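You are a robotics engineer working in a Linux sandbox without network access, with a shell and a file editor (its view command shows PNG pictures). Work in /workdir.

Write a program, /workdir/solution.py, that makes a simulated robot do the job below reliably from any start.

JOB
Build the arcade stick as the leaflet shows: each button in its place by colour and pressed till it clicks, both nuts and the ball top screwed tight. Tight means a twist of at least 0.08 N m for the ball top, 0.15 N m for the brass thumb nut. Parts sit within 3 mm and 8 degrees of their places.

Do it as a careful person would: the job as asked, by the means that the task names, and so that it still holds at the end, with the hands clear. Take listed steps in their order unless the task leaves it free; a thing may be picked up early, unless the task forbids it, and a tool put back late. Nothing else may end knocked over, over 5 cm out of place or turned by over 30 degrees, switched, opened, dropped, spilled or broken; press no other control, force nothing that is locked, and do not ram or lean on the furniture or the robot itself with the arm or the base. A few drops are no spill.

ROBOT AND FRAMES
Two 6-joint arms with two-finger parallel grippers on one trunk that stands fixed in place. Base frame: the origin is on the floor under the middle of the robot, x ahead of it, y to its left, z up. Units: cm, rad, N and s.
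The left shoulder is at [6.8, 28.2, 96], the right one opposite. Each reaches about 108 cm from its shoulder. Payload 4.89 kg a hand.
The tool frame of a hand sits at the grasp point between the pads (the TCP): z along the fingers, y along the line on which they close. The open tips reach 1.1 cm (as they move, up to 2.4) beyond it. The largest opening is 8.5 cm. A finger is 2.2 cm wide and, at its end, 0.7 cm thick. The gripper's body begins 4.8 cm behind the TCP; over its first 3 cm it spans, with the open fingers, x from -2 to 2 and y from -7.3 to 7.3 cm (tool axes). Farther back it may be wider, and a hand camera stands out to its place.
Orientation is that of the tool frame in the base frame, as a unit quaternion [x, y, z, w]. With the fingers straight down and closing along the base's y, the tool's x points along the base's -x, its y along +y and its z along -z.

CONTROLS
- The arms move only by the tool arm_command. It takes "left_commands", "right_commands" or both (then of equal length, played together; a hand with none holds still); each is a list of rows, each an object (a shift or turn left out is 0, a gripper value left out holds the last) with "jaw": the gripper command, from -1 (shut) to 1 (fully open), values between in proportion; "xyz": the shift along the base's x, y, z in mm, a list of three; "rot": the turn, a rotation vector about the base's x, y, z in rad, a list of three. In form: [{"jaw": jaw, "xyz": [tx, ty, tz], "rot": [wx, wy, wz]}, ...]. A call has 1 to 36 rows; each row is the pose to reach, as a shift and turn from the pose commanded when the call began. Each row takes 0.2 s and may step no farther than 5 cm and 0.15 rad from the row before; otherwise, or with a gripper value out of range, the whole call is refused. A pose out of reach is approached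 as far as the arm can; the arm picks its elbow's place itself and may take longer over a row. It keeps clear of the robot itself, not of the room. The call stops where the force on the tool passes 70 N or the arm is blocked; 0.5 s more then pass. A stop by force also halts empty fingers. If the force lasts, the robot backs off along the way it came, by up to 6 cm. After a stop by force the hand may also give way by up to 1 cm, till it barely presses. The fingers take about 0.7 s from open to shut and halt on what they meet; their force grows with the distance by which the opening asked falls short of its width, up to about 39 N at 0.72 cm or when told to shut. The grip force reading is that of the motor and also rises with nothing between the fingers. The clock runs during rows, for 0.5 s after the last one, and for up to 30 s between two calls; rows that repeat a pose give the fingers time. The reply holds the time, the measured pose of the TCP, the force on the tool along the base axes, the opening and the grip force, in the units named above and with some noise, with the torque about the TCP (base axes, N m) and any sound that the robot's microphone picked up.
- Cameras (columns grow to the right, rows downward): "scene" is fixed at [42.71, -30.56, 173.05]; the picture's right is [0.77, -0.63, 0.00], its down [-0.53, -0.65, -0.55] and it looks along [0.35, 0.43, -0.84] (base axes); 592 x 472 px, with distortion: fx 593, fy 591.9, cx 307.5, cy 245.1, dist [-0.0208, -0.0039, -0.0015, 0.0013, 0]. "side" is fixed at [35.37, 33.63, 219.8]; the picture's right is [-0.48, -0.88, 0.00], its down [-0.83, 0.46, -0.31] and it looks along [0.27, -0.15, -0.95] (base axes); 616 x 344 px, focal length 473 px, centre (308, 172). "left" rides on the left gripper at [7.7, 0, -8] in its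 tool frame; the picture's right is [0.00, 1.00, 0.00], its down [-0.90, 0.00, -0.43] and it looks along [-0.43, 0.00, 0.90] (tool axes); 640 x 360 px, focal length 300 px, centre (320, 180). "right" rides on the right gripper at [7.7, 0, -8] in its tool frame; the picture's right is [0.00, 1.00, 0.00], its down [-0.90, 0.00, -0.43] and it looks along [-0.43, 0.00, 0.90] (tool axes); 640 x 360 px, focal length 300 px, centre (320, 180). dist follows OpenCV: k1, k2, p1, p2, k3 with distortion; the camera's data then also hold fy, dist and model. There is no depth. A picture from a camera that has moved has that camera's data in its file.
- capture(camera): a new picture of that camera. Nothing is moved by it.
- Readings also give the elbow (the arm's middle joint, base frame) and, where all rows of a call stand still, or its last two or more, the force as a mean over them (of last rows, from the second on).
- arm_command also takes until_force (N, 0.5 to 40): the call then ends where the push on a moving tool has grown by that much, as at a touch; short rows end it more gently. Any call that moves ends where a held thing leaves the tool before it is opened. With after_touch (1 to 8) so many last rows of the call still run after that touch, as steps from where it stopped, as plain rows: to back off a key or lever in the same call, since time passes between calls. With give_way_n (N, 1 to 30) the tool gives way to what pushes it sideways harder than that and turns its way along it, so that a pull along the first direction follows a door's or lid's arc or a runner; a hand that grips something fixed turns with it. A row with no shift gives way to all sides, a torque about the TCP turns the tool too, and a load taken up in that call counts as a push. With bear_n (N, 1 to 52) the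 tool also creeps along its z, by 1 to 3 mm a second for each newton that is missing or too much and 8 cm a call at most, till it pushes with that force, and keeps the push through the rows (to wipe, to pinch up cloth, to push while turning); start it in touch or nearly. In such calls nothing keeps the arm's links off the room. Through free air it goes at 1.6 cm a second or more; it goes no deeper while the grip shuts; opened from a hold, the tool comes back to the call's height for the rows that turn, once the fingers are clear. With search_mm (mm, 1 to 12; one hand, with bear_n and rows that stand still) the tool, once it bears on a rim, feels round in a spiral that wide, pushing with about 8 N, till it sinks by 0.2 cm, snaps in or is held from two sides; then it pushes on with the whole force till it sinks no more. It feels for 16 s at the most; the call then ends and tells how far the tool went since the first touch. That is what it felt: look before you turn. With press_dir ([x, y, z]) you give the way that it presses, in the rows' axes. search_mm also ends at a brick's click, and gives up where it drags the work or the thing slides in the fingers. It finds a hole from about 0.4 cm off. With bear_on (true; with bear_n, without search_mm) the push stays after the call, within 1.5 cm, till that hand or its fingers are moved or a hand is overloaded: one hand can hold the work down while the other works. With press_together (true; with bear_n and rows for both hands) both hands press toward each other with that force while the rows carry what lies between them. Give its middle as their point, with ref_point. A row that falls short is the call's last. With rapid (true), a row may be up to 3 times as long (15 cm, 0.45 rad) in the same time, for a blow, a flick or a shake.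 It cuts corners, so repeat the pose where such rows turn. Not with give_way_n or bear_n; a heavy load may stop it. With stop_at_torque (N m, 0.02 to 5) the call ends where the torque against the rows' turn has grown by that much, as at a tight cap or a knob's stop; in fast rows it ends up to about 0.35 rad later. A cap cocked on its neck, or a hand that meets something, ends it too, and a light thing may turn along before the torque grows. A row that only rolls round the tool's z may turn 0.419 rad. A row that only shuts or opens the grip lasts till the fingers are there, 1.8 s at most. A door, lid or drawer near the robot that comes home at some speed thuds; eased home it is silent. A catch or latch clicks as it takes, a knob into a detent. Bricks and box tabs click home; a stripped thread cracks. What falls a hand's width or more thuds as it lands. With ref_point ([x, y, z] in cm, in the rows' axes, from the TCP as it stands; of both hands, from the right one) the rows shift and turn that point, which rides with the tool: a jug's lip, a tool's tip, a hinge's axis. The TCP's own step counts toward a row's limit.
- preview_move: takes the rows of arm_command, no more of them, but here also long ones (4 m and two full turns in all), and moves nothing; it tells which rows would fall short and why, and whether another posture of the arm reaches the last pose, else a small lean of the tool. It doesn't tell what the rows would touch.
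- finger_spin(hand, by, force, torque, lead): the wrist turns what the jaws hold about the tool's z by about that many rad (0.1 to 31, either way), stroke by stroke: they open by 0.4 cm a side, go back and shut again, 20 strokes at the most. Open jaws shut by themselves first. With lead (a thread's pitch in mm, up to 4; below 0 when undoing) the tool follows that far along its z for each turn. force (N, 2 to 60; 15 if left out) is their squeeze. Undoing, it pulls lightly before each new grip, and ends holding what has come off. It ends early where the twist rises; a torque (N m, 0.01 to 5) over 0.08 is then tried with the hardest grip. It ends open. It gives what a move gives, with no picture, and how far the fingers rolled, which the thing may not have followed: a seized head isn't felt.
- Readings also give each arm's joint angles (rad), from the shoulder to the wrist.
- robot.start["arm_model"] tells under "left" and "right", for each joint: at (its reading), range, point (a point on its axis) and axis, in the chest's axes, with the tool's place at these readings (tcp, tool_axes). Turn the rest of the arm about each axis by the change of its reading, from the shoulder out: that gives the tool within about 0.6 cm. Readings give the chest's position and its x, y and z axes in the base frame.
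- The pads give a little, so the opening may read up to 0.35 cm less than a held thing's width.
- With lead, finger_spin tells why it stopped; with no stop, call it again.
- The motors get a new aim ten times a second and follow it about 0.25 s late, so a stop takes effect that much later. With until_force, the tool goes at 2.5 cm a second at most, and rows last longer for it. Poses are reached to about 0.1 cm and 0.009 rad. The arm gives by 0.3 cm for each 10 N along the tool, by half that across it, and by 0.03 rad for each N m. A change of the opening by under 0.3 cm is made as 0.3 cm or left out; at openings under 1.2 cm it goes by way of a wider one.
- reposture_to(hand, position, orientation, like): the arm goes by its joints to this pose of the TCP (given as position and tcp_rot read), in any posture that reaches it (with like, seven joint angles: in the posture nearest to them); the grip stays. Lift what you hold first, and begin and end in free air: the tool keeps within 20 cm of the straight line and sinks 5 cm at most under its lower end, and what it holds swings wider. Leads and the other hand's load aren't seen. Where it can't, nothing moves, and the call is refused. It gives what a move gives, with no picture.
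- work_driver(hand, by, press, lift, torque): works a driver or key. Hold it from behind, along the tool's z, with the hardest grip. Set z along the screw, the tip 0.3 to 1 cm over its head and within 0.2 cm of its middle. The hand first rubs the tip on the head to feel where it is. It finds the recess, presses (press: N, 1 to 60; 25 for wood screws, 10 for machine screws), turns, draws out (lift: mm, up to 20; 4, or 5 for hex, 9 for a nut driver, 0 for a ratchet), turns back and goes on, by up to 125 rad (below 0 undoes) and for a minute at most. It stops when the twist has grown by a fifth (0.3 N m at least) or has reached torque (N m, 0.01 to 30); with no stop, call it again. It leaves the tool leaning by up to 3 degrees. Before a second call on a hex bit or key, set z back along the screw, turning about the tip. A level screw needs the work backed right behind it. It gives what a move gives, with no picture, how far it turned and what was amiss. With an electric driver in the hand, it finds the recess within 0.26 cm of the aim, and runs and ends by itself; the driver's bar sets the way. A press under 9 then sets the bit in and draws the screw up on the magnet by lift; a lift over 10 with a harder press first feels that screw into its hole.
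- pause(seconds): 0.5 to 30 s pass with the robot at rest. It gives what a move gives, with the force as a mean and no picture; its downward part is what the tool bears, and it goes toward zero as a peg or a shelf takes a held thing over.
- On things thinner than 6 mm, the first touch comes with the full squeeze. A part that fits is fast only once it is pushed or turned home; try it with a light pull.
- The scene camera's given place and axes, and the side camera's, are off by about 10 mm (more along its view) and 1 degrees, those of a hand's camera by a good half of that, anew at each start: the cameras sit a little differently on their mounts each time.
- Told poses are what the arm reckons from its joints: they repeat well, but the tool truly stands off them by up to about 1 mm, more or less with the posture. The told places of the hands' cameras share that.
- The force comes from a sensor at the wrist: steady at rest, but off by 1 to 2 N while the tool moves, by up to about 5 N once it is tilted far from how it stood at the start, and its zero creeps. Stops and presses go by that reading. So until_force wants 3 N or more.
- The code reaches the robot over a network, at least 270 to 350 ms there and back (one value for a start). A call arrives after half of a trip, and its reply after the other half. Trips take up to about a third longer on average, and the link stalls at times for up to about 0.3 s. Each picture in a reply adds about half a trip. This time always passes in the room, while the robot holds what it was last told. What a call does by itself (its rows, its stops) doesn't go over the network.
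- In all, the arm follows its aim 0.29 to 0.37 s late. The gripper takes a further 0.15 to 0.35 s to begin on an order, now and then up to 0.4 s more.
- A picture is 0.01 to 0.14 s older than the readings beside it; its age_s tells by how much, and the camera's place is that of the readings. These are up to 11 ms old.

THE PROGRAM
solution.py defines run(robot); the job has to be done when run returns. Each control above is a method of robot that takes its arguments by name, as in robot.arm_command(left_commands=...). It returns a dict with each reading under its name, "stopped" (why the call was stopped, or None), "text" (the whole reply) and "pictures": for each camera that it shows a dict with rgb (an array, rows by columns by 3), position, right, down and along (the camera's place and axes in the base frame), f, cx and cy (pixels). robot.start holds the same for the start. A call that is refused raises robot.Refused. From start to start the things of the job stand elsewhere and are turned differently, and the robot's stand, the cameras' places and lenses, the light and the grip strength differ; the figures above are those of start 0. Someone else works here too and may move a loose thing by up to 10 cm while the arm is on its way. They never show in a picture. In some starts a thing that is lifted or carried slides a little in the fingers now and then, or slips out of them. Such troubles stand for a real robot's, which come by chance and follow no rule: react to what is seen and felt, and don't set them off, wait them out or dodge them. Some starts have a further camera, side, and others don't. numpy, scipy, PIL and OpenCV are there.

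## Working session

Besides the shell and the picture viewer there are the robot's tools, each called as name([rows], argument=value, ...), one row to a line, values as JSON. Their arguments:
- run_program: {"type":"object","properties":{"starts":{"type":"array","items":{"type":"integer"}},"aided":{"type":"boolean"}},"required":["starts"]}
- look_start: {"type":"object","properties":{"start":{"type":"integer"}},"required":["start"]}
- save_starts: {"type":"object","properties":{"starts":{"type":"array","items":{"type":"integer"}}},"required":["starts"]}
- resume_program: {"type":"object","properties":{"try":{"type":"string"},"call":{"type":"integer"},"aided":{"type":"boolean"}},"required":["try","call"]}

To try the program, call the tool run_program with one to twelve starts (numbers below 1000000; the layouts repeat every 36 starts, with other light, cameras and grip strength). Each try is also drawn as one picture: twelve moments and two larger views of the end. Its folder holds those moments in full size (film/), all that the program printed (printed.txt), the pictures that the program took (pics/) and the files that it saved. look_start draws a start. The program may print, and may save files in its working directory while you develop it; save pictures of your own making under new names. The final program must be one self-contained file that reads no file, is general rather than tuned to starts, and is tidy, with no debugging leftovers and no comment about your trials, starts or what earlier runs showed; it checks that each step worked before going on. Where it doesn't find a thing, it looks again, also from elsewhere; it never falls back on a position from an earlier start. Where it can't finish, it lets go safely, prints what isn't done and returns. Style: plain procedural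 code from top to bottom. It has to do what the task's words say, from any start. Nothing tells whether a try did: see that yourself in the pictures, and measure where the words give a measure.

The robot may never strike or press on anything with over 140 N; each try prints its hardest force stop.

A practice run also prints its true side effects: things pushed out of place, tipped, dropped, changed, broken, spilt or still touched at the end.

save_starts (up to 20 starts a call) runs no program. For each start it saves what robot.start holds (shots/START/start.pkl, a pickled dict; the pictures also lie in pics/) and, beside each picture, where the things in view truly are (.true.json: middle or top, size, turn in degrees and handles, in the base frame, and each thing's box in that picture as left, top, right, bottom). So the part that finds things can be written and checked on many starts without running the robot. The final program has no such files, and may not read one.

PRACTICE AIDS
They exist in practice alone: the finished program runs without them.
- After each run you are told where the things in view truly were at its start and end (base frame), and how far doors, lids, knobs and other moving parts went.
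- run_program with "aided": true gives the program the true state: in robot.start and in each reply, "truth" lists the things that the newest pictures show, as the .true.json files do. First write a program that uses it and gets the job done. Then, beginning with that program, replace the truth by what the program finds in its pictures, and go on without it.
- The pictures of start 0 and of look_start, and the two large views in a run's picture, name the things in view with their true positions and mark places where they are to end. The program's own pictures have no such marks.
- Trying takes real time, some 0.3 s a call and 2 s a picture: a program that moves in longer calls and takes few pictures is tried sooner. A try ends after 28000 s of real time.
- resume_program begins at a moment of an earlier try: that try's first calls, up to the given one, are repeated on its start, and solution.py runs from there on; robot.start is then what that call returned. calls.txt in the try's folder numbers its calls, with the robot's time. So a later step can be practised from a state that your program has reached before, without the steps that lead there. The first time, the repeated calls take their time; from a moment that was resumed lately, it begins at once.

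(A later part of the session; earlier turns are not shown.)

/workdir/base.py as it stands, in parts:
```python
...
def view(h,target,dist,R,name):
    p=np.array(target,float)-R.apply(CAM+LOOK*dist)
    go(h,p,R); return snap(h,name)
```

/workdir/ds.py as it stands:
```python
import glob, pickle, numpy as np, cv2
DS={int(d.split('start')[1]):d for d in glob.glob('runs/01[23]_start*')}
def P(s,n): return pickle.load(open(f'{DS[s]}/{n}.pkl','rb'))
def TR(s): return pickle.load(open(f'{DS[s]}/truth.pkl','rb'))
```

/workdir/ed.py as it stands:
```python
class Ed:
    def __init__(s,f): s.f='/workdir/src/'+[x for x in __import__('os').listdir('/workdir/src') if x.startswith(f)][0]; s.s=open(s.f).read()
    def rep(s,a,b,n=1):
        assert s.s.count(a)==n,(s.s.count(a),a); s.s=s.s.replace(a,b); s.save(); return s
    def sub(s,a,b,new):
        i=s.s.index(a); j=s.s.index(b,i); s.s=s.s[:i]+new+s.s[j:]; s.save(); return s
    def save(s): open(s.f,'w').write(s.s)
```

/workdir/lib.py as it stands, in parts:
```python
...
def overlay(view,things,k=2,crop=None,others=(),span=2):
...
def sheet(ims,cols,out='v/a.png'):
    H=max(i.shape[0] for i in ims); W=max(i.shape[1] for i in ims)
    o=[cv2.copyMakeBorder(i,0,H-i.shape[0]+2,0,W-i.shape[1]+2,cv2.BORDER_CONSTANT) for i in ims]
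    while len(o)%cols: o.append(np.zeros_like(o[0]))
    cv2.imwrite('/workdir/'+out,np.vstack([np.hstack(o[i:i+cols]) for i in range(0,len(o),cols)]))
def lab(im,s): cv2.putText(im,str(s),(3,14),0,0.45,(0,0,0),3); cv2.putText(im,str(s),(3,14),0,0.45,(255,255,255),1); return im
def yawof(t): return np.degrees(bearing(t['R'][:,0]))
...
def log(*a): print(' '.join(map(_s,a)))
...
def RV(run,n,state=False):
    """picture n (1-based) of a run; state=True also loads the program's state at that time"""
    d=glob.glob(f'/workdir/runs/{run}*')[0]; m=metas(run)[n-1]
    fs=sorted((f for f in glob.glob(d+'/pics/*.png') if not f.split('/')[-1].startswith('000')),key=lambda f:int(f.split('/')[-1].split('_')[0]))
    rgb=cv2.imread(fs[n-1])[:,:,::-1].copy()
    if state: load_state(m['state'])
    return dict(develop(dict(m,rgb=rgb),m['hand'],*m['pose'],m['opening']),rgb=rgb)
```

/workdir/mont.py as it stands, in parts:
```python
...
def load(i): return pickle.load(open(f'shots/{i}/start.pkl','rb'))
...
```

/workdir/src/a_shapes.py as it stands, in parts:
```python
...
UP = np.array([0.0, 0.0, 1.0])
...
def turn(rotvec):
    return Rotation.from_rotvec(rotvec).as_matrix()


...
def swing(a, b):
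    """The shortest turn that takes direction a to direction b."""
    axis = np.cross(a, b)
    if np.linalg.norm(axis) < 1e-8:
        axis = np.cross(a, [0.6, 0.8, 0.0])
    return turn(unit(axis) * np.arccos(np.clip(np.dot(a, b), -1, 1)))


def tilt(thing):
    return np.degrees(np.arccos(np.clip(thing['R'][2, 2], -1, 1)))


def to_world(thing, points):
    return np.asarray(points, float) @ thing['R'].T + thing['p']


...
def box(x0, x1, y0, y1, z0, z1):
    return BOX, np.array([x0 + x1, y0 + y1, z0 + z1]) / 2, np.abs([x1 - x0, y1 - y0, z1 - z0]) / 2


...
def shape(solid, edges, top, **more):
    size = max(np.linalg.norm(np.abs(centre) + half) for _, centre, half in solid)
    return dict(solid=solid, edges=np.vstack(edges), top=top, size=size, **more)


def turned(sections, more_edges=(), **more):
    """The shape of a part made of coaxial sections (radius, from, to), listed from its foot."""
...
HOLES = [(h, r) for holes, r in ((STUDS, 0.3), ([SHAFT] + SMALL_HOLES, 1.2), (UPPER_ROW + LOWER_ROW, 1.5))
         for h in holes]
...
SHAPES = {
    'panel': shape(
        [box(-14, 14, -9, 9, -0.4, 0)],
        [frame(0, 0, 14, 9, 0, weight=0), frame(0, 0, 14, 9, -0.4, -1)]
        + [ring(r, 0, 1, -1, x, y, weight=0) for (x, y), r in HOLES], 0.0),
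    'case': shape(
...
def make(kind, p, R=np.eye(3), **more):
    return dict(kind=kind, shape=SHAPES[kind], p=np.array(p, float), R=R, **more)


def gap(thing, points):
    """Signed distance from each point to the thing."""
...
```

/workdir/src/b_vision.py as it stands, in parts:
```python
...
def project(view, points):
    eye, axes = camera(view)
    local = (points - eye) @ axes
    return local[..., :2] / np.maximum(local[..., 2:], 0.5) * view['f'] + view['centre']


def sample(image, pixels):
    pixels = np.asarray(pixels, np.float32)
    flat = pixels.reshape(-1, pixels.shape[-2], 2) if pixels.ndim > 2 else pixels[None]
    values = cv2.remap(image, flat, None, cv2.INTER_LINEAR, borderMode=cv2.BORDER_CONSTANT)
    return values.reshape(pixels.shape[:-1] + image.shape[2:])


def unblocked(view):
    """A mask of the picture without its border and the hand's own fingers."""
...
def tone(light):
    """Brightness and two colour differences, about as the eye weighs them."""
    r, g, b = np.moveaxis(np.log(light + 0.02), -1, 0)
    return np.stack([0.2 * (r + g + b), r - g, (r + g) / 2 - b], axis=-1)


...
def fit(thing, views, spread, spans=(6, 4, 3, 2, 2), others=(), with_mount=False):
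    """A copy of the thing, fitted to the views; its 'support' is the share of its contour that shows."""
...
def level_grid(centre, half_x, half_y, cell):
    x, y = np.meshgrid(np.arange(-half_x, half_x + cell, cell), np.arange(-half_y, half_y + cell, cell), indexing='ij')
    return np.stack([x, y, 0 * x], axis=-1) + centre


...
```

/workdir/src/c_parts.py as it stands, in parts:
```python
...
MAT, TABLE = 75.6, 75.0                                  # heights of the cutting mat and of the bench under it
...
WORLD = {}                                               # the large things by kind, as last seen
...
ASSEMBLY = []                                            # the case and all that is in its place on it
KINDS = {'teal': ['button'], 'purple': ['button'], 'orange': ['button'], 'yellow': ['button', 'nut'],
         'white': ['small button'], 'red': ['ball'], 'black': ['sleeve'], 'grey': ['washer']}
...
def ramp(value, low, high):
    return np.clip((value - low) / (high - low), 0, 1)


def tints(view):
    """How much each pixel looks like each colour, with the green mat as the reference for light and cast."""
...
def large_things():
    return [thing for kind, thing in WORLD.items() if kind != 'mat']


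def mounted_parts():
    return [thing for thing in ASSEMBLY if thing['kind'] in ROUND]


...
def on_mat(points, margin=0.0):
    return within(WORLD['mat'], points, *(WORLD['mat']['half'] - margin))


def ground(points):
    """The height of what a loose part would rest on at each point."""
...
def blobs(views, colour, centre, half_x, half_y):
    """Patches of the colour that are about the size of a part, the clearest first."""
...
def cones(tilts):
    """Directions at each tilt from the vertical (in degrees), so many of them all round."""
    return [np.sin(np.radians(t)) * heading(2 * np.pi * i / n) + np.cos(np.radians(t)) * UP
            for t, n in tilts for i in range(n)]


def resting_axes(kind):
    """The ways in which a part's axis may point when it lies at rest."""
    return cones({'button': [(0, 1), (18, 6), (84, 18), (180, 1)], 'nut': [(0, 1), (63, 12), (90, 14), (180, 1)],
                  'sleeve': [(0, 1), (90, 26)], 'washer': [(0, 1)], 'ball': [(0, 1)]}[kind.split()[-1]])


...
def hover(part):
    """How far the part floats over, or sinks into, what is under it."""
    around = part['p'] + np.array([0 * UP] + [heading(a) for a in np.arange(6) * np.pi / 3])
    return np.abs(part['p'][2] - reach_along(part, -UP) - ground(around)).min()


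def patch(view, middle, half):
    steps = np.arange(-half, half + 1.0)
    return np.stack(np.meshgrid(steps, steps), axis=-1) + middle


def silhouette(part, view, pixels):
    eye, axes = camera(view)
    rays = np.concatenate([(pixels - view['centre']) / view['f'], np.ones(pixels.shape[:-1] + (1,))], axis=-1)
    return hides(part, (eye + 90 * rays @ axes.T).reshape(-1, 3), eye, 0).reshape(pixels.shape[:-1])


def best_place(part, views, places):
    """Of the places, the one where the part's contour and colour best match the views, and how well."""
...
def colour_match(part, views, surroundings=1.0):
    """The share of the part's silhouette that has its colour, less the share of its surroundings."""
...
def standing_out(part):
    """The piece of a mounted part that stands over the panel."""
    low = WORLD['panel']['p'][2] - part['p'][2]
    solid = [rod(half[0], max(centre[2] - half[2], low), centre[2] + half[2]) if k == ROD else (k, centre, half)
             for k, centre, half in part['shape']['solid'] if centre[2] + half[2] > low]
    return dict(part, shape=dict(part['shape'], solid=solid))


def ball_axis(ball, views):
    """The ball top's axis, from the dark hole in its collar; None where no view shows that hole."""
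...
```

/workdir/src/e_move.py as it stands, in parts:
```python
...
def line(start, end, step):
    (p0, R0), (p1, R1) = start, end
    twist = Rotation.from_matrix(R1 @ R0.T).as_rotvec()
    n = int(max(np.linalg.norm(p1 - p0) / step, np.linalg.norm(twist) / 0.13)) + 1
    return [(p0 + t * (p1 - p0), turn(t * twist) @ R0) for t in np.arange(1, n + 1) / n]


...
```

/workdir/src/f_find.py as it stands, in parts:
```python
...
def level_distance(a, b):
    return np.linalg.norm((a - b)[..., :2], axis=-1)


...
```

```bash
cd /workdir && cat > t1.py <<'EOF'
from lib import *
ims=[]
def rect(run,n,z):
    v=RV(run,n,True); s=WORLD['stand']; k=16
    X,Y=np.meshgrid((np.arange(36*k)+.5)/k-18,13-(np.arange(26*k)+.5)/k)
    P=to_world(s,np.stack([X,Y,0*X+z],-1))
    im=cv2.remap(v['rgb'][:,:,::-1],project(v,P).astype(np.float32),None,cv2.INTER_CUBIC).copy(); ov=im.copy()
    for x in range(-18,18,2): cv2.line(ov,((x+18)*k,0),((x+18)*k,999),(0,0,255) if x else (255,0,0))
    for y in range(-12,13,2): cv2.line(ov,(0,(13-y)*k),(999,(13-y)*k),(0,0,255) if y else (255,0,0))
    ims.append(lab(cv2.addWeighted(im,.75,ov,.25,0),f'{run} {n} {s["p"]} {yawof(s):.0f}'))
for run,ns in (('024_start28',(68,69)),('024_start24',(70,71)),('024_start20',(175,176))):
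    for n in ns: rect(run,n,-0.4)
sheet(ims,3)
EOF
python3 t1.py; python3 - <<'EOF'
import glob,json
for d in sorted(glob.glob('/workdir/shots/*'),key=lambda s:int(s.split('/')[-1]) if s.split('/')[-1].isdigit() else 0)[:37]:
    fs=glob.glob(d+'/**/*scene*.true.json',recursive=True)
    if not fs: continue
    t=json.load(open(fs[0])); t=t if isinstance(t,list) else t.get('things',t)
    g={x['name']:x for x in t}
    if 'button panel' in g and 'arcade stick case' in g:
        a,b=g['button panel'],g['arcade stick case']; print(d.split('/')[-1],[round(p-q,1) for p,q in zip(a['middle'],b['middle'])],a.get('turn',a.get('turned')),b.get('turn',b.get('turned')),end=' | ')
EOF
```

```text
Traceback (most recent call last):
  File "<stdin>", line 8, in <module>
KeyError: 'middle'
```

View /workdir/v/a.png

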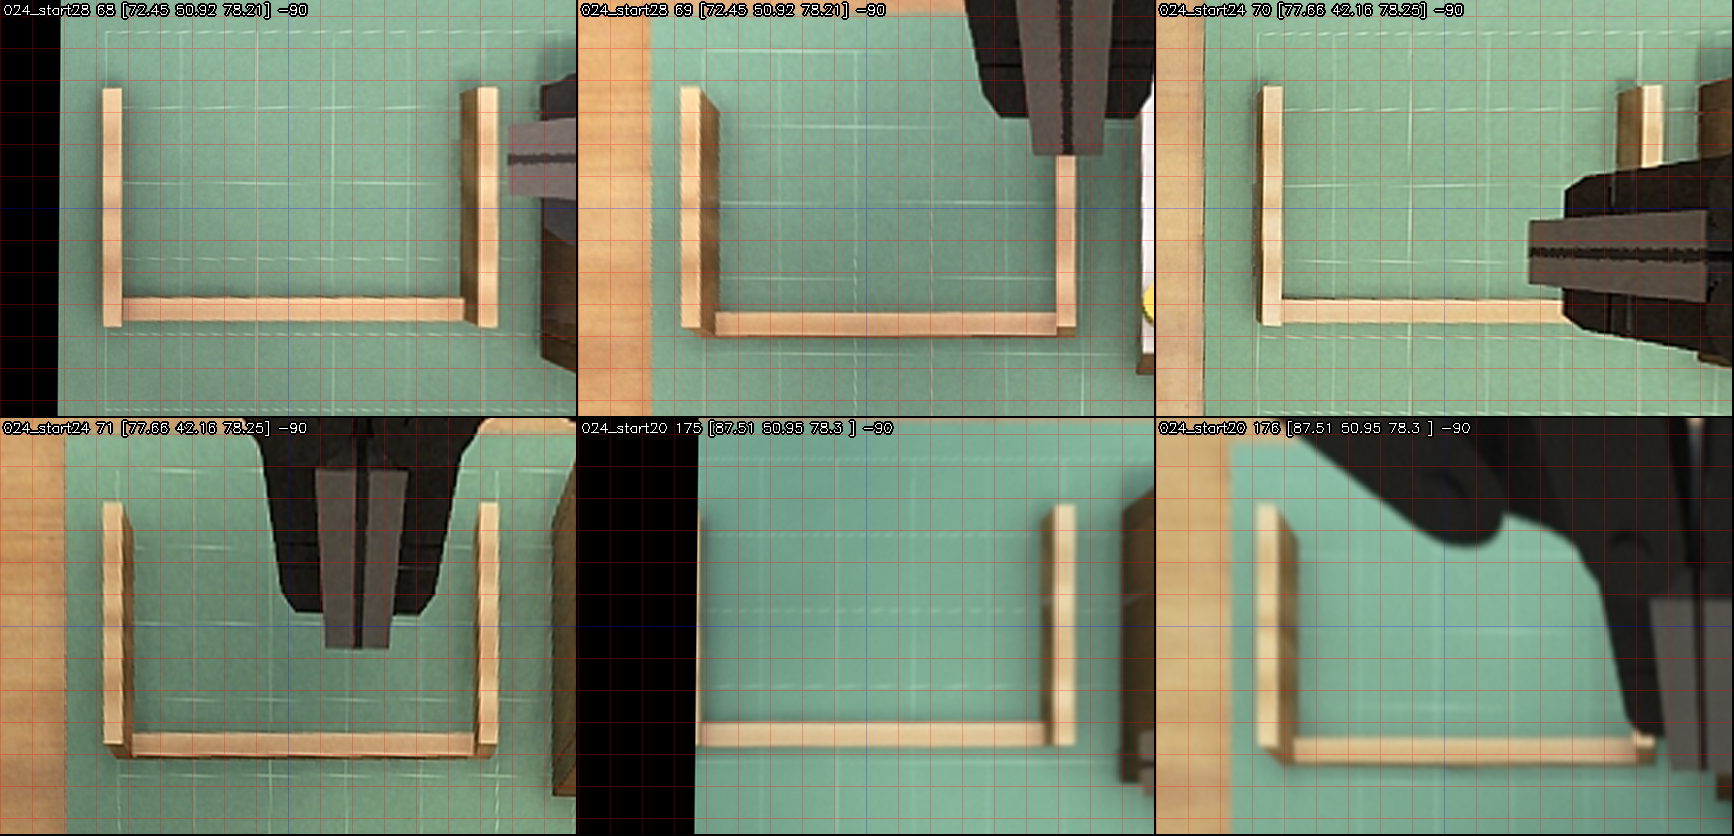

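```bash
cd /workdir && cp -r src src_bak4 && cat > e4.py <<'EOF'
from ed import Ed
a=Ed('a')
a.rep("""    'button': turned(""","""    'stand': shape([box(-11.65, -10.45, -7.45, 7.5, -2.6, -0.4), box(11.85, 13.05, -7.45, 7.5, -2.6, -0.4),
                    box(-11, 12, -7.45, -5.9, -2.6, -1.8)], [np.zeros((0, 10))], 0.0),
    'button': turned(""")
b=Ed('b')
b.rep("""    strength = contrast[rows, best] * (merit[rows, best] > 0)
""","""    strength = contrast[rows, best] * (merit[rows, best] > 0) * thing.get('gain', 1.0)
""")
c=Ed('c')
c.sub("KINDS = {","def ramp","""KINDS = {'teal': 'button', 'purple': 'button', 'orange': 'button', 'yellow': 'button', 'white': 'small button',
         'brass': 'nut', 'black': 'sleeve', 'grey': 'washer', 'red': 'ball'}
WARM = {'orange', 'yellow', 'brass'}                     # brass looks yellow or orange, by what it mirrors

# The radius of each kind's coloured patch, and its height over what the part stands on.
BLOB = {'button': (1.5, 1.5), 'small button': (1.2, 2.2), 'nut': (1.1, 1.5), 'sleeve': (0.7, 1.6), 'washer': (1.8, 1.2),
        'ball': (1.7, 1.7)}


""")
c.rep("""ramp(level, 0.03, 0.05)}
""","""ramp(level, 0.03, 0.05)}
        view['tints']['brass'] = np.minimum(view['tints']['yellow'] + view['tints']['orange'], 1)
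""")
c.rep("            if part['colour'] == colour:\n","            if part['colour'] == colour or {part['colour'], colour} <= WARM:\n")
c.rep("radius, rise = BLOB[colour]","radius, rise = BLOB[KINDS[colour]]")
c.rep("""def reach_along(part""","""def any_axes(kind):
    \"\"\"The ways in which its axis may point when it leans on something; sleeve and washer are alike at both ends.\"\"\"
    tilts = range(0, 1 if kind == 'ball' else 91 if kind in ('sleeve', 'washer') else 181, 18)
    return cones([(t, max(1, round(18 * np.sin(np.radians(t))))) for t in tilts])


def reach_along(part""")
c.rep("""            doubled = unblocked(view) * doubled / (np.abs(doubled) + 0.004)
            view['slopes'] = np.dstack([doubled.real, doubled.imag]).astype(np.float32)
""","""            view['slopes'] = (np.dstack([doubled.real, doubled.imag]) * unblocked(view)[..., None]).astype(np.float32)
""")
c.rep("""        match = (cv2.filter2D(slopes""","""        slopes /= np.linalg.norm(slopes, axis=2, keepdims=True) + 0.004 / part.get('gain', 1.0) ** 2
        match = (cv2.filter2D(slopes""")
i=c.s.index("def identify(")
c.s=c.s[:i]+'''def merit(part, views):
    """How well the part's contour and colour show in the views, and whether it can lie there."""
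    buried = max(0.25 - min(gap(thing, part['p']) for thing in large_things() + mounted_parts()), 0)
    colour = colour_match(part, views) if part['gain'] == 1 else 0.4 * colour_match(part, views, 0.0)
    return part['support'] + 0.6 * colour - max(buried - 0.3 * (part['kind'] != 'ball'), 0)


def likely_poses(spot, views, axes, reach, rises):
    """For each axis, the part of the spot's colour at its best place near the spot; the best of them first."""
    level = level_grid(spot['p'], reach, reach, 0.07 + 0.02 * reach).reshape(-1, 3)
    level[:, 2] = 0
    floors = np.unique((np.unique(ground(level))[:, None] + rises).round(1))
    white_on_white = spot['colour'] == 'white' and within(WORLD['panel'], spot['p'], 14, 9)
    for part in mounted_parts():
        if part['colour'] == spot['colour']:
            level = level[level_distance(level, part['p']) > 1.5]
    guesses = []
    for axis in axes:
        part = make(KINDS[spot['colour']], spot['p'], swing(UP, axis), colour=spot['colour'], gain=3.0 if white_on_white else 1.0)
        places = np.vstack([level + height * UP for height in floors + reach_along(part, -UP)])
        part['p'], part['merit'] = best_place(part, views, places)
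        guesses.append(part)
    return sorted(guesses, key=lambda part: -part['merit'])


def identify(spot, views, sought=False, reach=1.6):
    """How the part at the coloured spot most likely lies; a sought part may also lean on something or stick in a hole."""
    kind = KINDS[spot['colour']]
    others = large_things() + mounted_parts()
    guesses = likely_poses(spot, views, resting_axes(kind), reach, [0, 1.2] if kind == 'washer' else [0])
    fits = []
    for guess in guesses[:4] + [part for part in guesses[4:] if tilt(part) < 1]:
        lean = 1e-4 if kind == 'ball' else 0.02 if tilt(guess) % 180 < 1 else 0.12
        part = fit(guess, views, [0.3, 0.3, 0.1, lean, lean, lean], (4, 3, 2, 2), others)
        fits.append(dict(part, merit=merit(part, views) - 0.4 * max(hover(part) - (1.45 if kind == 'washer' else 0.15), 0)))
    if sought and max(part['merit'] for part in fits) < 1.1:
        in_holes = within(WORLD['panel'], spot['p'], 14, 9)
        lean = 1e-4 if kind == 'ball' else 0.2
        for guess in likely_poses(spot, views, any_axes(kind), reach, np.arange(-2.1 if in_holes else 0, 1.6, 0.3))[:8]:
            part = fit(guess, views, [0.3, 0.3, 0.3, lean, lean, lean], (5, 4, 3, 3, 2, 2), others)
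            fits.append(dict(part, merit=merit(part, views) - 0.1))
    part = max(fits, key=lambda part: part['merit'])
    log('  identify', spot['colour'], spot['p'], [(round(tilt(f)), round(f['merit'], 2)) for f in sorted(fits, key=lambda f: -f['merit'])[:3]])  #D
    axis = ball_axis(part, views) if kind == 'ball' else None
    if axis is not None:
        part['R'] = swing(UP, axis)
    return part
'''
c.rep("def within(thing,","""def level_distance(a, b):
    return np.linalg.norm((a - b)[..., :2], axis=-1)


def within(thing,""")
f=Ed('f')
f.rep("""def level_distance(a, b):
    return np.linalg.norm((a - b)[..., :2], axis=-1)


""","")
EOF
python3 e4.py
cat > t1.py <<'EOF'
from lib import *
ims=[]
def go(run,ns,colour,p,reach=1.6):
    vs=[RV(run,n,True) for n in ns]
    WORLD['stand']['shape']=SHAPES['stand']
    for m in ASSEMBLY:
        if m['kind']=='nut': m['colour']='brass'
    t=time.time(); part=identify(make('spot',p,colour=colour),vs,True,reach)
    print(run,ns,part['p'],round(tilt(part)),'sup %.2f merit %.2f'%(part['support'],part['merit']),'%.1fs'%(time.time()-t))
    for v in vs[:2]: ims.append(lab(overlay(v,[part],3,(part['p'],45)),f'{run[-2:]} {ns} {part["merit"]:.2f}'))
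go('024_start28',(56,57),'brass',[53.4,17.5,78.1])
go('024_start24',(62,63),'brass',[62.5,5.5,77.1])
go('024_start24',(139,140),'brass',[62.5,5.5,77.1])
go('024_start31',(75,76),'white',[86.5,14,82.7],5)
go('024_start31',(108,109),'white',[86.5,12,82.7],5)
go('024_start31',(81,82),'white',[86.5,20,82.7],5)
go('024_start31',(73,74),'white',[84.5,24,82.7],5)
go('024_start20',(77,78),'white',[90.8,13.3,82.8],5)
go('024_start23',(75,76),'white',[77.5,13.6,82.7],5)
sheet(ims,6)
EOF
python3 t1.py
```

```text
  identify brass [53.4 17.5 78.1] ((26 1.15) (22 1.15) (26 1.14))
024_start28 (56, 57) [53.36 17.59 77.08] 26 sup 0.79 merit 1.15 2.6s
  identify brass [62.5  5.5 77.1] ((66 1.13) (0 0.95) (64 0.89))
024_start24 (62, 63) [62.88  5.67 76.66] 66 sup 0.73 merit 1.13 0.4s
  identify brass [62.5  5.5 77.1] ((112 1.15) (111 1.15) (66 1.08))
024_start24 (139, 140) [61.89  5.65 77.09] 112 sup 0.76 merit 1.15 2.2sTraceback (most recent call last):
  File "/workdir/t1.py", line 14, in <module>
    go('024_start31',(75,76),'white',[86.5,14,82.7],5)
    ~~^^^^^^^^^^^^^^^^^^^^^^^^^^^^^^^^^^^^^^^^^^^^^^^^
  File "/workdir/t1.py", line 8, in go
    t=time.time(); part=identify(make('spot',p,colour=colour),vs,True,reach)
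                        ~~~~~~~~^^^^^^^^^^^^^^^^^^^^^^^^^^^^^^^^^^^^^^^^^^^^
  File "/workdir/src/c_parts.py", line 279, in identify
    for guess in likely_poses(spot, views, any_axes(kind), reach, np.arange(-2.1 if in_holes else 0, 1.6, 0.3))[:8]:
                 ~~~~~~~~~~~~^^^^^^^^^^^^^^^^^^^^^^^^^^^^^^^^^^^^^^^^^^^^^^^^^^^^^^^^^^^^^^^^^^^^^^^^^^^^^^^^^^
  File "/workdir/src/c_parts.py", line 261, in likely_poses
    part['p'], part['merit'] = best_place(part, views, places)
                               ~~~~~~~~~~^^^^^^^^^^^^^^^^^^^^^
  File "/workdir/src/c_parts.py", line 196, in best_place
    score += sample(match, shifts + wide)
             ~~~~~~^^^^^^^^^^^^^^^^^^^^^^
  File "/workdir/src/b_vision.py", line 31, in sample
    values = cv2.remap(image, flat, None, cv2.INTER_LINEAR, borderMode=cv2.BORDER_CONSTANT)
cv2.error: OpenCV(4.12.0) /io/opencv/modules/imgproc/src/imgwarp.cpp:1713: error: (-215:Assertion failed) dst.cols < SHRT_MAX && dst.rows < SHRT_MAX && src.cols < SHRT_MAX && src.rows < SHRT_MAX in function 'remap'
```

View /workdir/v/a.png

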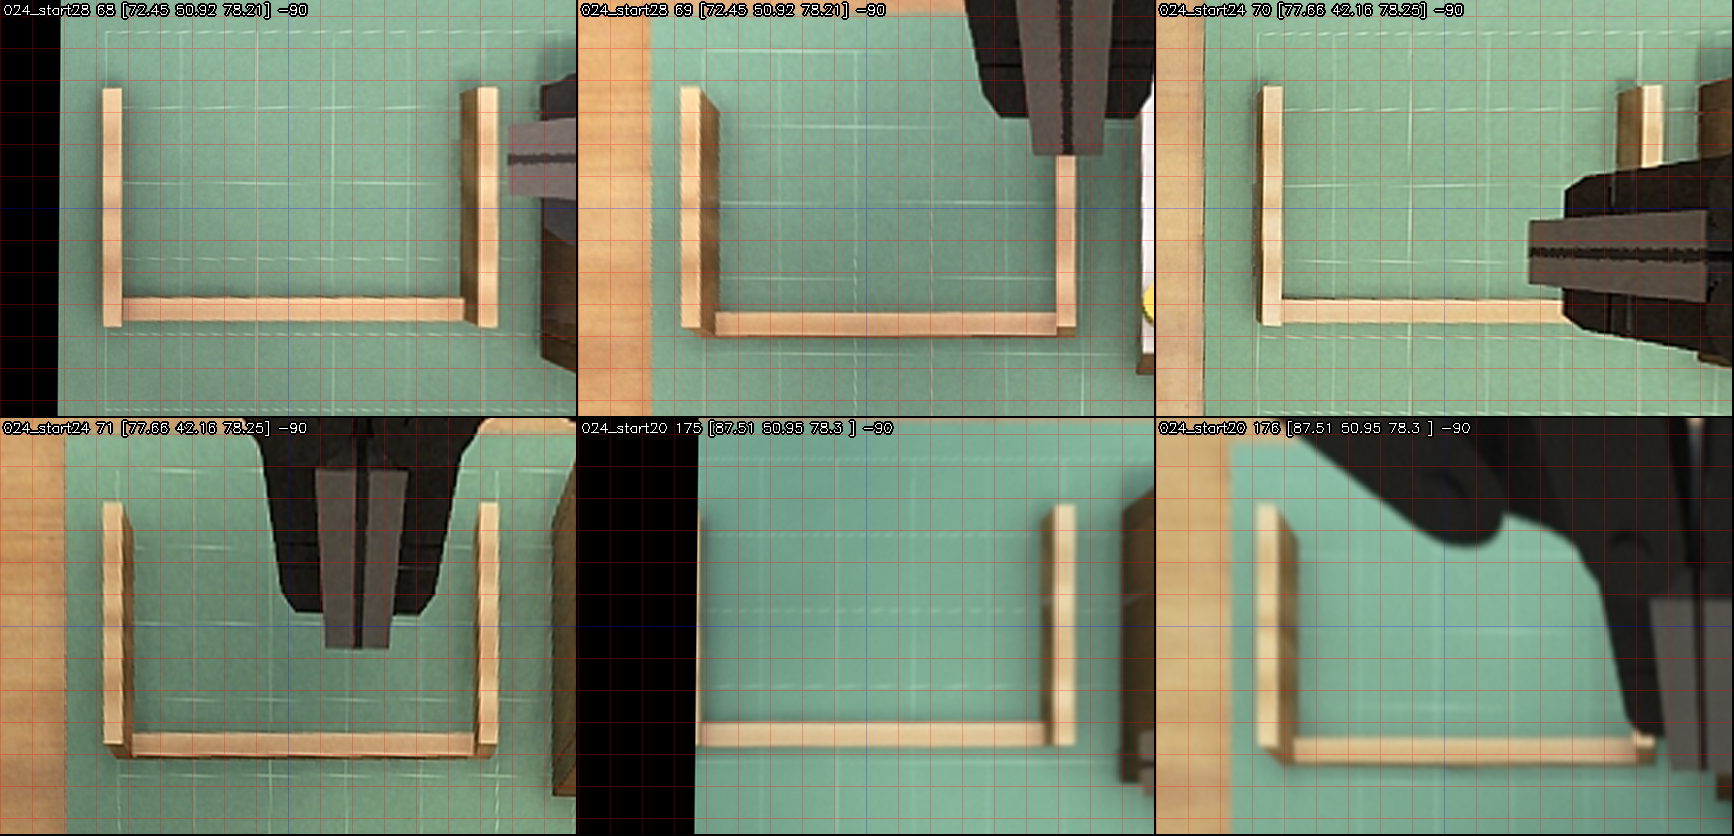

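```bash
cd /workdir && cat > e4.py <<'EOF'
from ed import Ed
a=Ed('a')
a.rep("from scipy.spatial","from scipy.ndimage import map_coordinates\nfrom scipy.spatial")
c=Ed('c')
c.rep("score += sample(match, shifts + wide)","score += map_coordinates(match, (shifts + wide).T[::-1], order=1)")
c.sub("def hover(part):","def patch(",'''def hover(part):
    """How far the part floats over, or cuts into, the bench and what stands on it."""
    points, radius = to_world(part, part['shape']['edges'][:, :3]), 0.0
    if part['kind'] == 'ball':
        points, radius = part['p'][None], 1.75
    gaps = [points[:, 2] - np.where(on_mat(points), MAT, TABLE)]
    for thing in large_things() + mounted_parts():
        gaps.append(gap(thing, points))
        if thing['kind'] == 'panel':
            local = (points - thing['p']) @ thing['R']
            into_hole = np.max([r - np.linalg.norm(local[:, :2] - hole, axis=1) for hole, r in HOLES], axis=0)
            gaps[-1] = np.where(into_hole > 0, np.hypot(into_hole, np.maximum(gaps[-1], 0)), np.maximum(gaps[-1], into_hole))
    least = np.min(gaps) - radius
    return max(-least, least - 1.3 * (part['kind'] == 'washer'), 0)


''')
c.sub("def colour_match(","def standing_out(",'''def colour_match(part, views, surroundings=1.0):
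    """The share of the part's silhouette that has its colour, less what of that colour spills over its outline."""
    shares = []
    for view in views:
        window = patch(view, project(view, part['p']), 70)[::2, ::2]
        inside = silhouette(part, view, window).astype(np.float32)
        seen = sample(unblocked(view), window)
        rim = (cv2.dilate(inside, np.ones((11, 11))) - inside) * seen
        colour = sample(tints(view)[part['colour']], window)
        shares.append((colour * inside * seen).sum() / ((inside * seen).sum() + 5)
                      - surroundings * min(2 * (colour * rim).sum() / (rim.sum() + 5), 0.6))
    return np.mean(shares)


''')
c.sub("def merit(part","def likely_poses(",'''def merit(part, views):
    """How well the part's contour and colour show in the views, and whether it can rest there."""
    colour = colour_match(part, views) if part['gain'] == 1 else 0.4 * colour_match(part, views, 0.0)
    return part['support'] + 0.6 * colour - 0.5 * max(hover(part) - 0.17, 0)


''')
c.rep("merit=merit(part, views) - 0.4 * max(hover(part) - (1.45 if kind == 'washer' else 0.15), 0)))","merit=merit(part, views)))")
c.rep("for part in fits) < 1.1:","for part in fits) < 1.2:")
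EOF
python3 e4.py; python3 t1.py
```

```text
  identify brass [53.4 17.5 78.1] ((22 0.99) (26 0.99) (26 0.98))
024_start28 (56, 57) [53.32 17.6  77.02] 22 sup 0.80 merit 0.99 2.6s
  identify brass [62.5  5.5 77.1] ((112 1.14) (66 1.11) (0 0.97))
024_start24 (62, 63) [61.93  5.63 77.05] 112 sup 0.77 merit 1.14 2.2s
  identify brass [62.5  5.5 77.1] ((112 1.16) (111 1.16) (66 1.07))
024_start24 (139, 140) [61.89  5.65 77.09] 112 sup 0.76 merit 1.16 2.3s
  identify white [86.5 14.  82.7] ((83 0.55) (0 0.52) (180 0.51))
024_start31 (75, 76) [89.38 17.78 80.21] 83 sup 0.51 merit 0.55 6.5s
  identify white [86.5 12.  82.7] ((85 0.55) (83 0.49) (84 0.48))
024_start31 (108, 109) [86.8  13.42 82.51] 85 sup 0.32 merit 0.55 9.8s
  identify white [86.5 20.  82.7] ((48 0.56) (42 0.50) (82 0.49))
024_start31 (81, 82) [86.86 16.98 82.12] 48 sup 0.46 merit 0.56 9.5s
  identify white [84.5 24.  82.7] ((19 0.35) (0 0.33) (18 0.32))
024_start31 (73, 74) [79.51 21.02 82.93] 19 sup 0.20 merit 0.35 7.7s
  identify white [90.8 13.3 82.8] ((85 0.38) (85 0.37) (180 0.35))
024_start20 (77, 78) [85.75 11.74 82.58] 85 sup 0.20 merit 0.38 6.1s
  identify white [77.5 13.6 82.7] ((85 0.37) (85 0.37) (83 0.35))
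024_start23 (75, 76) [78.43 15.35 82.07] 85 sup 0.17 merit 0.37 7.0s
```

View /workdir/v/a.png

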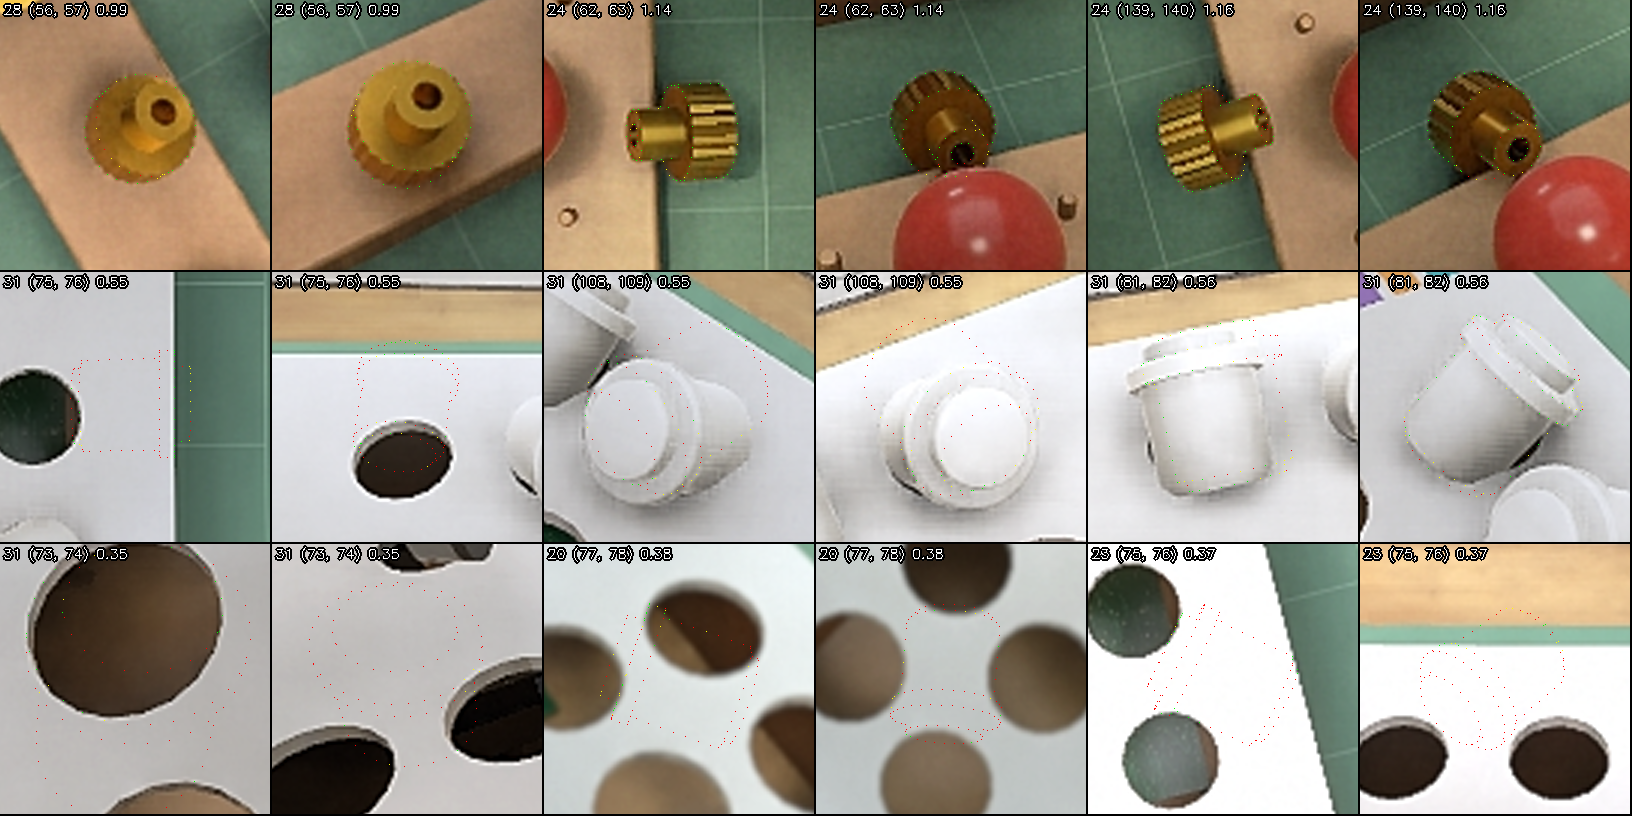

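```bash
cd /workdir && cat > t2.py <<'EOF'
from lib import *
ims=[]
def load(run,ns):
    vs=[RV(run,n,True) for n in ns]
    WORLD['stand']['shape']=SHAPES['stand']
    for m in ASSEMBLY:
        if m['kind']=='nut': m['colour']='brass'
    return vs
vs=load('024_start31',(75,76,81,82,108,109,110,111))
others=large_things()+mounted_parts()
for p,vv in (([86.7,13.4,81.9],vs),([87.2,17.3,81.9],vs[2:])):
    gs=[make('small button',p,swing(UP,a),colour='white',gain=3.0) for a in cones([(25,12),(38,16),(50,16)])]
    fs=sorted((fit(g,vv,[.2,.2,.2,.2,.2,.2],(5,4,3,3,2,2),others) for g in gs),key=lambda f:-f['support'])
    b=fs[0]; print(b['p'],b['R'][:,2],tilt(b),[round(f['support'],2) for f in fs[:12]],hover(b),[round(fit(b,[v],[1e-3]*6,(2,),others)['support'],2) for v in vv])
    for v in vv[:4]: ims.append(overlay(v,[b],4,(b['p'],45),others))
for v in vs[:4]:
    flat=cv2.GaussianBlur(tone(v['light']),(0,0),1.0); d=np.abs(((np.gradient(flat,axis=1)+1j*np.gradient(flat,axis=0))**2).sum(2))
    c=project(v,np.array([86.7,14.4,81.9])).astype(int); g=(255*d/(d+0.0003)).astype(np.uint8)[max(c[1]-90,0):c[1]+90,c[0]-90:c[0]+90]
    ims.append(cv2.cvtColor(cv2.resize(g[::-1,::-1],None,fx=2,fy=2),cv2.COLOR_GRAY2BGR))
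sheet(ims,4)
EOF
python3 t2.py
```

```text
[86.64 13.44 81.8 ] [-0.74  0.    0.67] 48.080997165692224 [0.5, 0.31, 0.3, 0.3, 0.29, 0.29, 0.29, 0.28, 0.28, 0.28, 0.27, 0.26] 0.14712668497880554 [0.2, 0.24, 0.46, 0.6, 0.63, 0.49, 0.55, 0.63]
[87.03 17.29 81.8 ] [ 0.78 -0.    0.63] 50.807619503510466 [0.6, 0.57, 0.33, 0.32, 0.3, 0.29, 0.28, 0.28, 0.27, 0.27, 0.27, 0.27] 0.9026760189101487 [0.6, 0.54, 0.59, 0.63, 0.58, 0.56]
```

View /workdir/v/a.png

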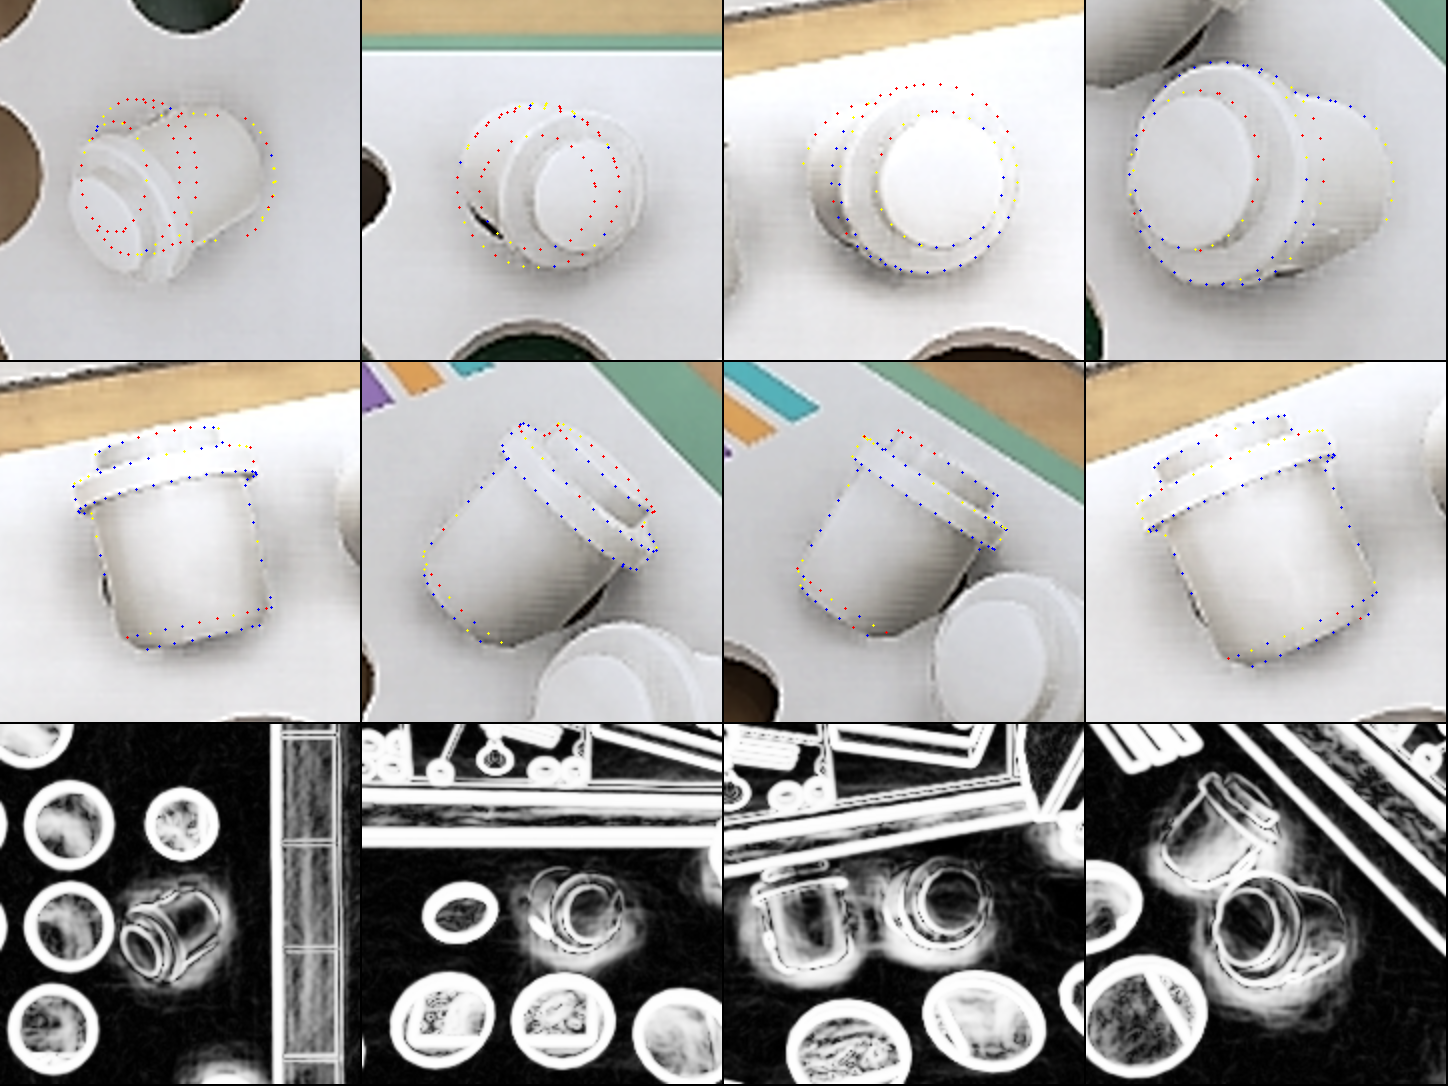

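```bash
cd /workdir && cat > e4.py <<'EOF'
from ed import Ed
c=Ed('c')
c.rep("""view['tints']['orange'], 1)
    return view['tints']
""","""view['tints']['orange'], 1)
        if any(thing['kind'] == 'panel' for thing in ASSEMBLY):
            view['tints']['white'] = white_off_panel(view, view['tints']['white'], level)
    return view['tints']


def white_off_panel(view, white, level):
    \"\"\"Takes the panel out of a picture's white; a white part in front of it stays, by its shading.\"\"\"
    pixels = np.stack(np.meshgrid(*(np.arange(1.5, n, 4) for n in white.shape[::-1])), axis=-1)
    panel = cv2.dilate(silhouette(WORLD['panel'], view, pixels).astype(np.uint8), np.ones((3, 3)))
    panel = cv2.resize(panel, white.shape[::-1]) > 0
    plain = cv2.erode(white, np.ones((9, 9)))
    slope = np.hypot(*np.gradient(np.log(cv2.GaussianBlur(level, (0, 0), 0.8) + 0.02)))
    grain = np.median(np.r_[slope[panel & (plain > 0.5)], 0])
    return np.where(panel, plain * ramp(slope - grain, 0.003 + grain, 0.018 + grain), white).astype(np.float32)
""")
c.rep("""        slopes /= np.linalg.norm(slopes, axis=2, keepdims=True) + 0.004 / part.get('gain', 1.0) ** 2
""","""        steepness = np.linalg.norm(slopes, axis=2, keepdims=True)
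        slopes *= colour[..., None] / (steepness + 1e-5) if 'gain' in part else 1 / (steepness + 0.004)
""")
c.rep("""    colour = colour_match(part, views) if part['gain'] == 1 else 0.4 * colour_match(part, views, 0.0)
""","""    colour = colour_match(part, views, 0.0 if 'gain' in part else 1.0)
""")
c.rep("""    white_on_white = spot['colour'] == 'white' and within(WORLD['panel'], spot['p'], 14, 9)
    for part in mounted_parts():
        if part['colour'] == spot['colour']:
            level = level[level_distance(level, part['p']) > 1.5]
""","")
c.rep("""        part = make(KINDS[spot['colour']], spot['p'], swing(UP, axis), colour=spot['colour'], gain=3.0 if white_on_white else 1.0)
""","""        part = small_part(spot['colour'], spot['p'], swing(UP, axis))
""")
c.rep("def likely_poses(","""def small_part(colour, p, R=np.eye(3)):
    \"\"\"The part of that colour; on the panel a white one has faint edges, which count for more.\"\"\"
    faint = colour == 'white' and within(WORLD['panel'], p, 14, 9)
    return make(KINDS[colour], p, R, colour=colour, **({'gain': 3.0} if faint else {}))


def likely_poses(""")
c.rep("0.07 + 0.02 * reach","0.1")
c.rep("""    part = max(fits, key=lambda part: part['merit'])
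    log(""","""            if kind == 'nut':
                over = dict(part, p=to_world(part, [0, 0, 1.05]), R=part['R'] @ turn([np.pi, 0, 0]))
                over = fit(over, views, [0.3, 0.3, 0.3, lean, lean, lean], (3, 2, 2), others)
                fits.append(dict(over, merit=merit(over, views) - 0.1))
    part = max(fits, key=lambda part: part['merit'])
    log(""")
EOF
python3 e4.py
cat > t1.py <<'EOF'
from lib import *
ims=[]
def go(run,ns,colour,p,reach=6):
    vs=[RV(run,n,True) for n in ns]
    WORLD['stand']['shape']=SHAPES['stand']
    for m in ASSEMBLY:
        if m['kind']=='nut': m['colour']='brass'
    if run=='024_start31': ASSEMBLY[:]=[m for m in ASSEMBLY if m['kind']!='small button']
    t=time.time(); bs=blobs(vs,colour,np.array(p),reach,reach); print([(b['p'],round(float(b['score']),2)) for b in bs])
    for b in bs[:2]:
        part=identify(b,vs,True)
        print(run,ns,part['p'],round(tilt(part)),'sup %.2f merit %.2f hover %.2f'%(part['support'],part['merit'],hover(part)),'%.1fs'%(time.time()-t))
        for v in vs[:2]: ims.append(lab(overlay(v,[part],3,(part['p'],45)),f'{run[-2:]} {ns} {part["merit"]:.2f}'))
    if colour=='white': ims.extend(cv2.cvtColor(cv2.resize((255*tints(v)['white'][::-1,::-1]).astype(np.uint8),(270,152)),cv2.COLOR_GRAY2BGR) for v in vs[:2])
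go('024_start28',(56,57),'brass',[53.4,17.5,78.1],3)
go('024_start31',(75,76),'white',[86.5,14,82.7])
go('024_start31',(108,109),'white',[86.5,12,82.7])
go('024_start31',(81,82),'white',[86.5,18,82.7])
go('024_start31',(73,74),'white',[84.5,24,82.7])
go('024_start20',(77,78),'white',[90.8,13.3,82.8])
go('024_start23',(75,76),'white',[77.5,13.6,82.7])
sheet(ims,6)
EOF
python3 t1.py
```

```text
[(array([52.9, 17.5, 78.1]), 0.81)]
  identify brass [52.9 17.5 78.1] ((155 1.11) (155 1.11) (155 1.11))
024_start28 (56, 57) [52.98 17.35 78.01] 155 sup 0.74 merit 1.11 hover 0.08 3.2s
[(array([86.  , 13.25, 83.37]), 0.43), (array([86.25,  8.  , 83.37]), 0.09)]
  identify white [86.   13.25 83.37] ((35 0.63) (35 0.63) (166 0.59))
024_start31 (75, 76) [86.42 12.8  81.38] 35 sup 0.38 merit 0.63 hover 0.18 3.2s
  identify white [86.25  8.   83.37] ((0 0.34) (180 0.27) (16 0.20))
024_start31 (75, 76) [87.84  7.36 82.68] 0 sup 0.27 merit 0.34 hover 0.14 6.1s
[(array([86.25, 16.5 , 83.38]), 0.34), (array([90.  ,  7.5 , 83.38]), 0.17), (array([90.  , 10.  , 83.38]), 0.1), (array([85.5 , 12.  , 83.38]), 0.08)]
  identify white [86.25 16.5  83.38] ((85 0.61) (85 0.52) (81 0.52))
024_start31 (108, 109) [86.33 16.79 82.5 ] 85 sup 0.30 merit 0.61 hover 0.04 4.2s
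  identify white [90.    7.5  83.38] ((126 0.65) (129 0.60) (147 0.60))
024_start31 (108, 109) [90.72  8.08 84.31] 126 sup 0.32 merit 0.65 hover 0.20 9.8s
[(array([86.25, 16.75, 83.37]), 0.3), (array([90.  , 12.  , 83.37]), 0.15), (array([90.  , 20.75, 83.37]), 0.12), (array([90.  , 23.25, 83.37]), 0.11)]
  identify white [86.25 16.75 83.37] ((84 0.54) (83 0.54) (0 0.45))
024_start31 (81, 82) [86.5  16.67 82.49] 84 sup 0.29 merit 0.54 hover 0.05 4.2s
  identify white [90.   12.   83.37] ((0 0.40) (126 0.29) (41 0.10))
024_start31 (81, 82) [90.57 10.39 82.69] 0 sup 0.21 merit 0.40 hover 0.02 9.5s
[(array([90.  , 26.5 , 83.37]), 0.15), (array([89.75, 19.25, 83.37]), 0.14), (array([89.75, 21.75, 83.37]), 0.12), (array([90.25, 24.  , 83.37]), 0.08)]
  identify white [90.   26.5  83.37] ((0 0.42) (15 0.38) (18 0.34))
024_start31 (73, 74) [91.28 26.37 82.7 ] 0 sup 0.26 merit 0.42 hover 0.04 4.7s
  identify white [89.75 19.25 83.37] ((17 0.45) (0 0.43) (18 0.41))
024_start31 (73, 74) [91.39 19.02 82.91] 17 sup 0.24 merit 0.45 hover 0.32 10.1s
[(array([92.05,  8.8 , 83.48]), 0.17)]
  identify white [92.05  8.8  83.48] ((180 0.25) (0 0.25) (16 0.25))
024_start20 (77, 78) [92.67  7.51 82.79] 180 sup 0.21 merit 0.25 hover 0.27 3.0s
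[(array([76.25,  8.85, 83.36]), 0.1)]
  identify white [76.25  8.85 83.36] ((17 0.22) (0 0.21) (145 0.19))
024_start23 (75, 76) [76.2   8.55 82.95] 17 sup 0.17 merit 0.22 hover 0.04 3.1s
```

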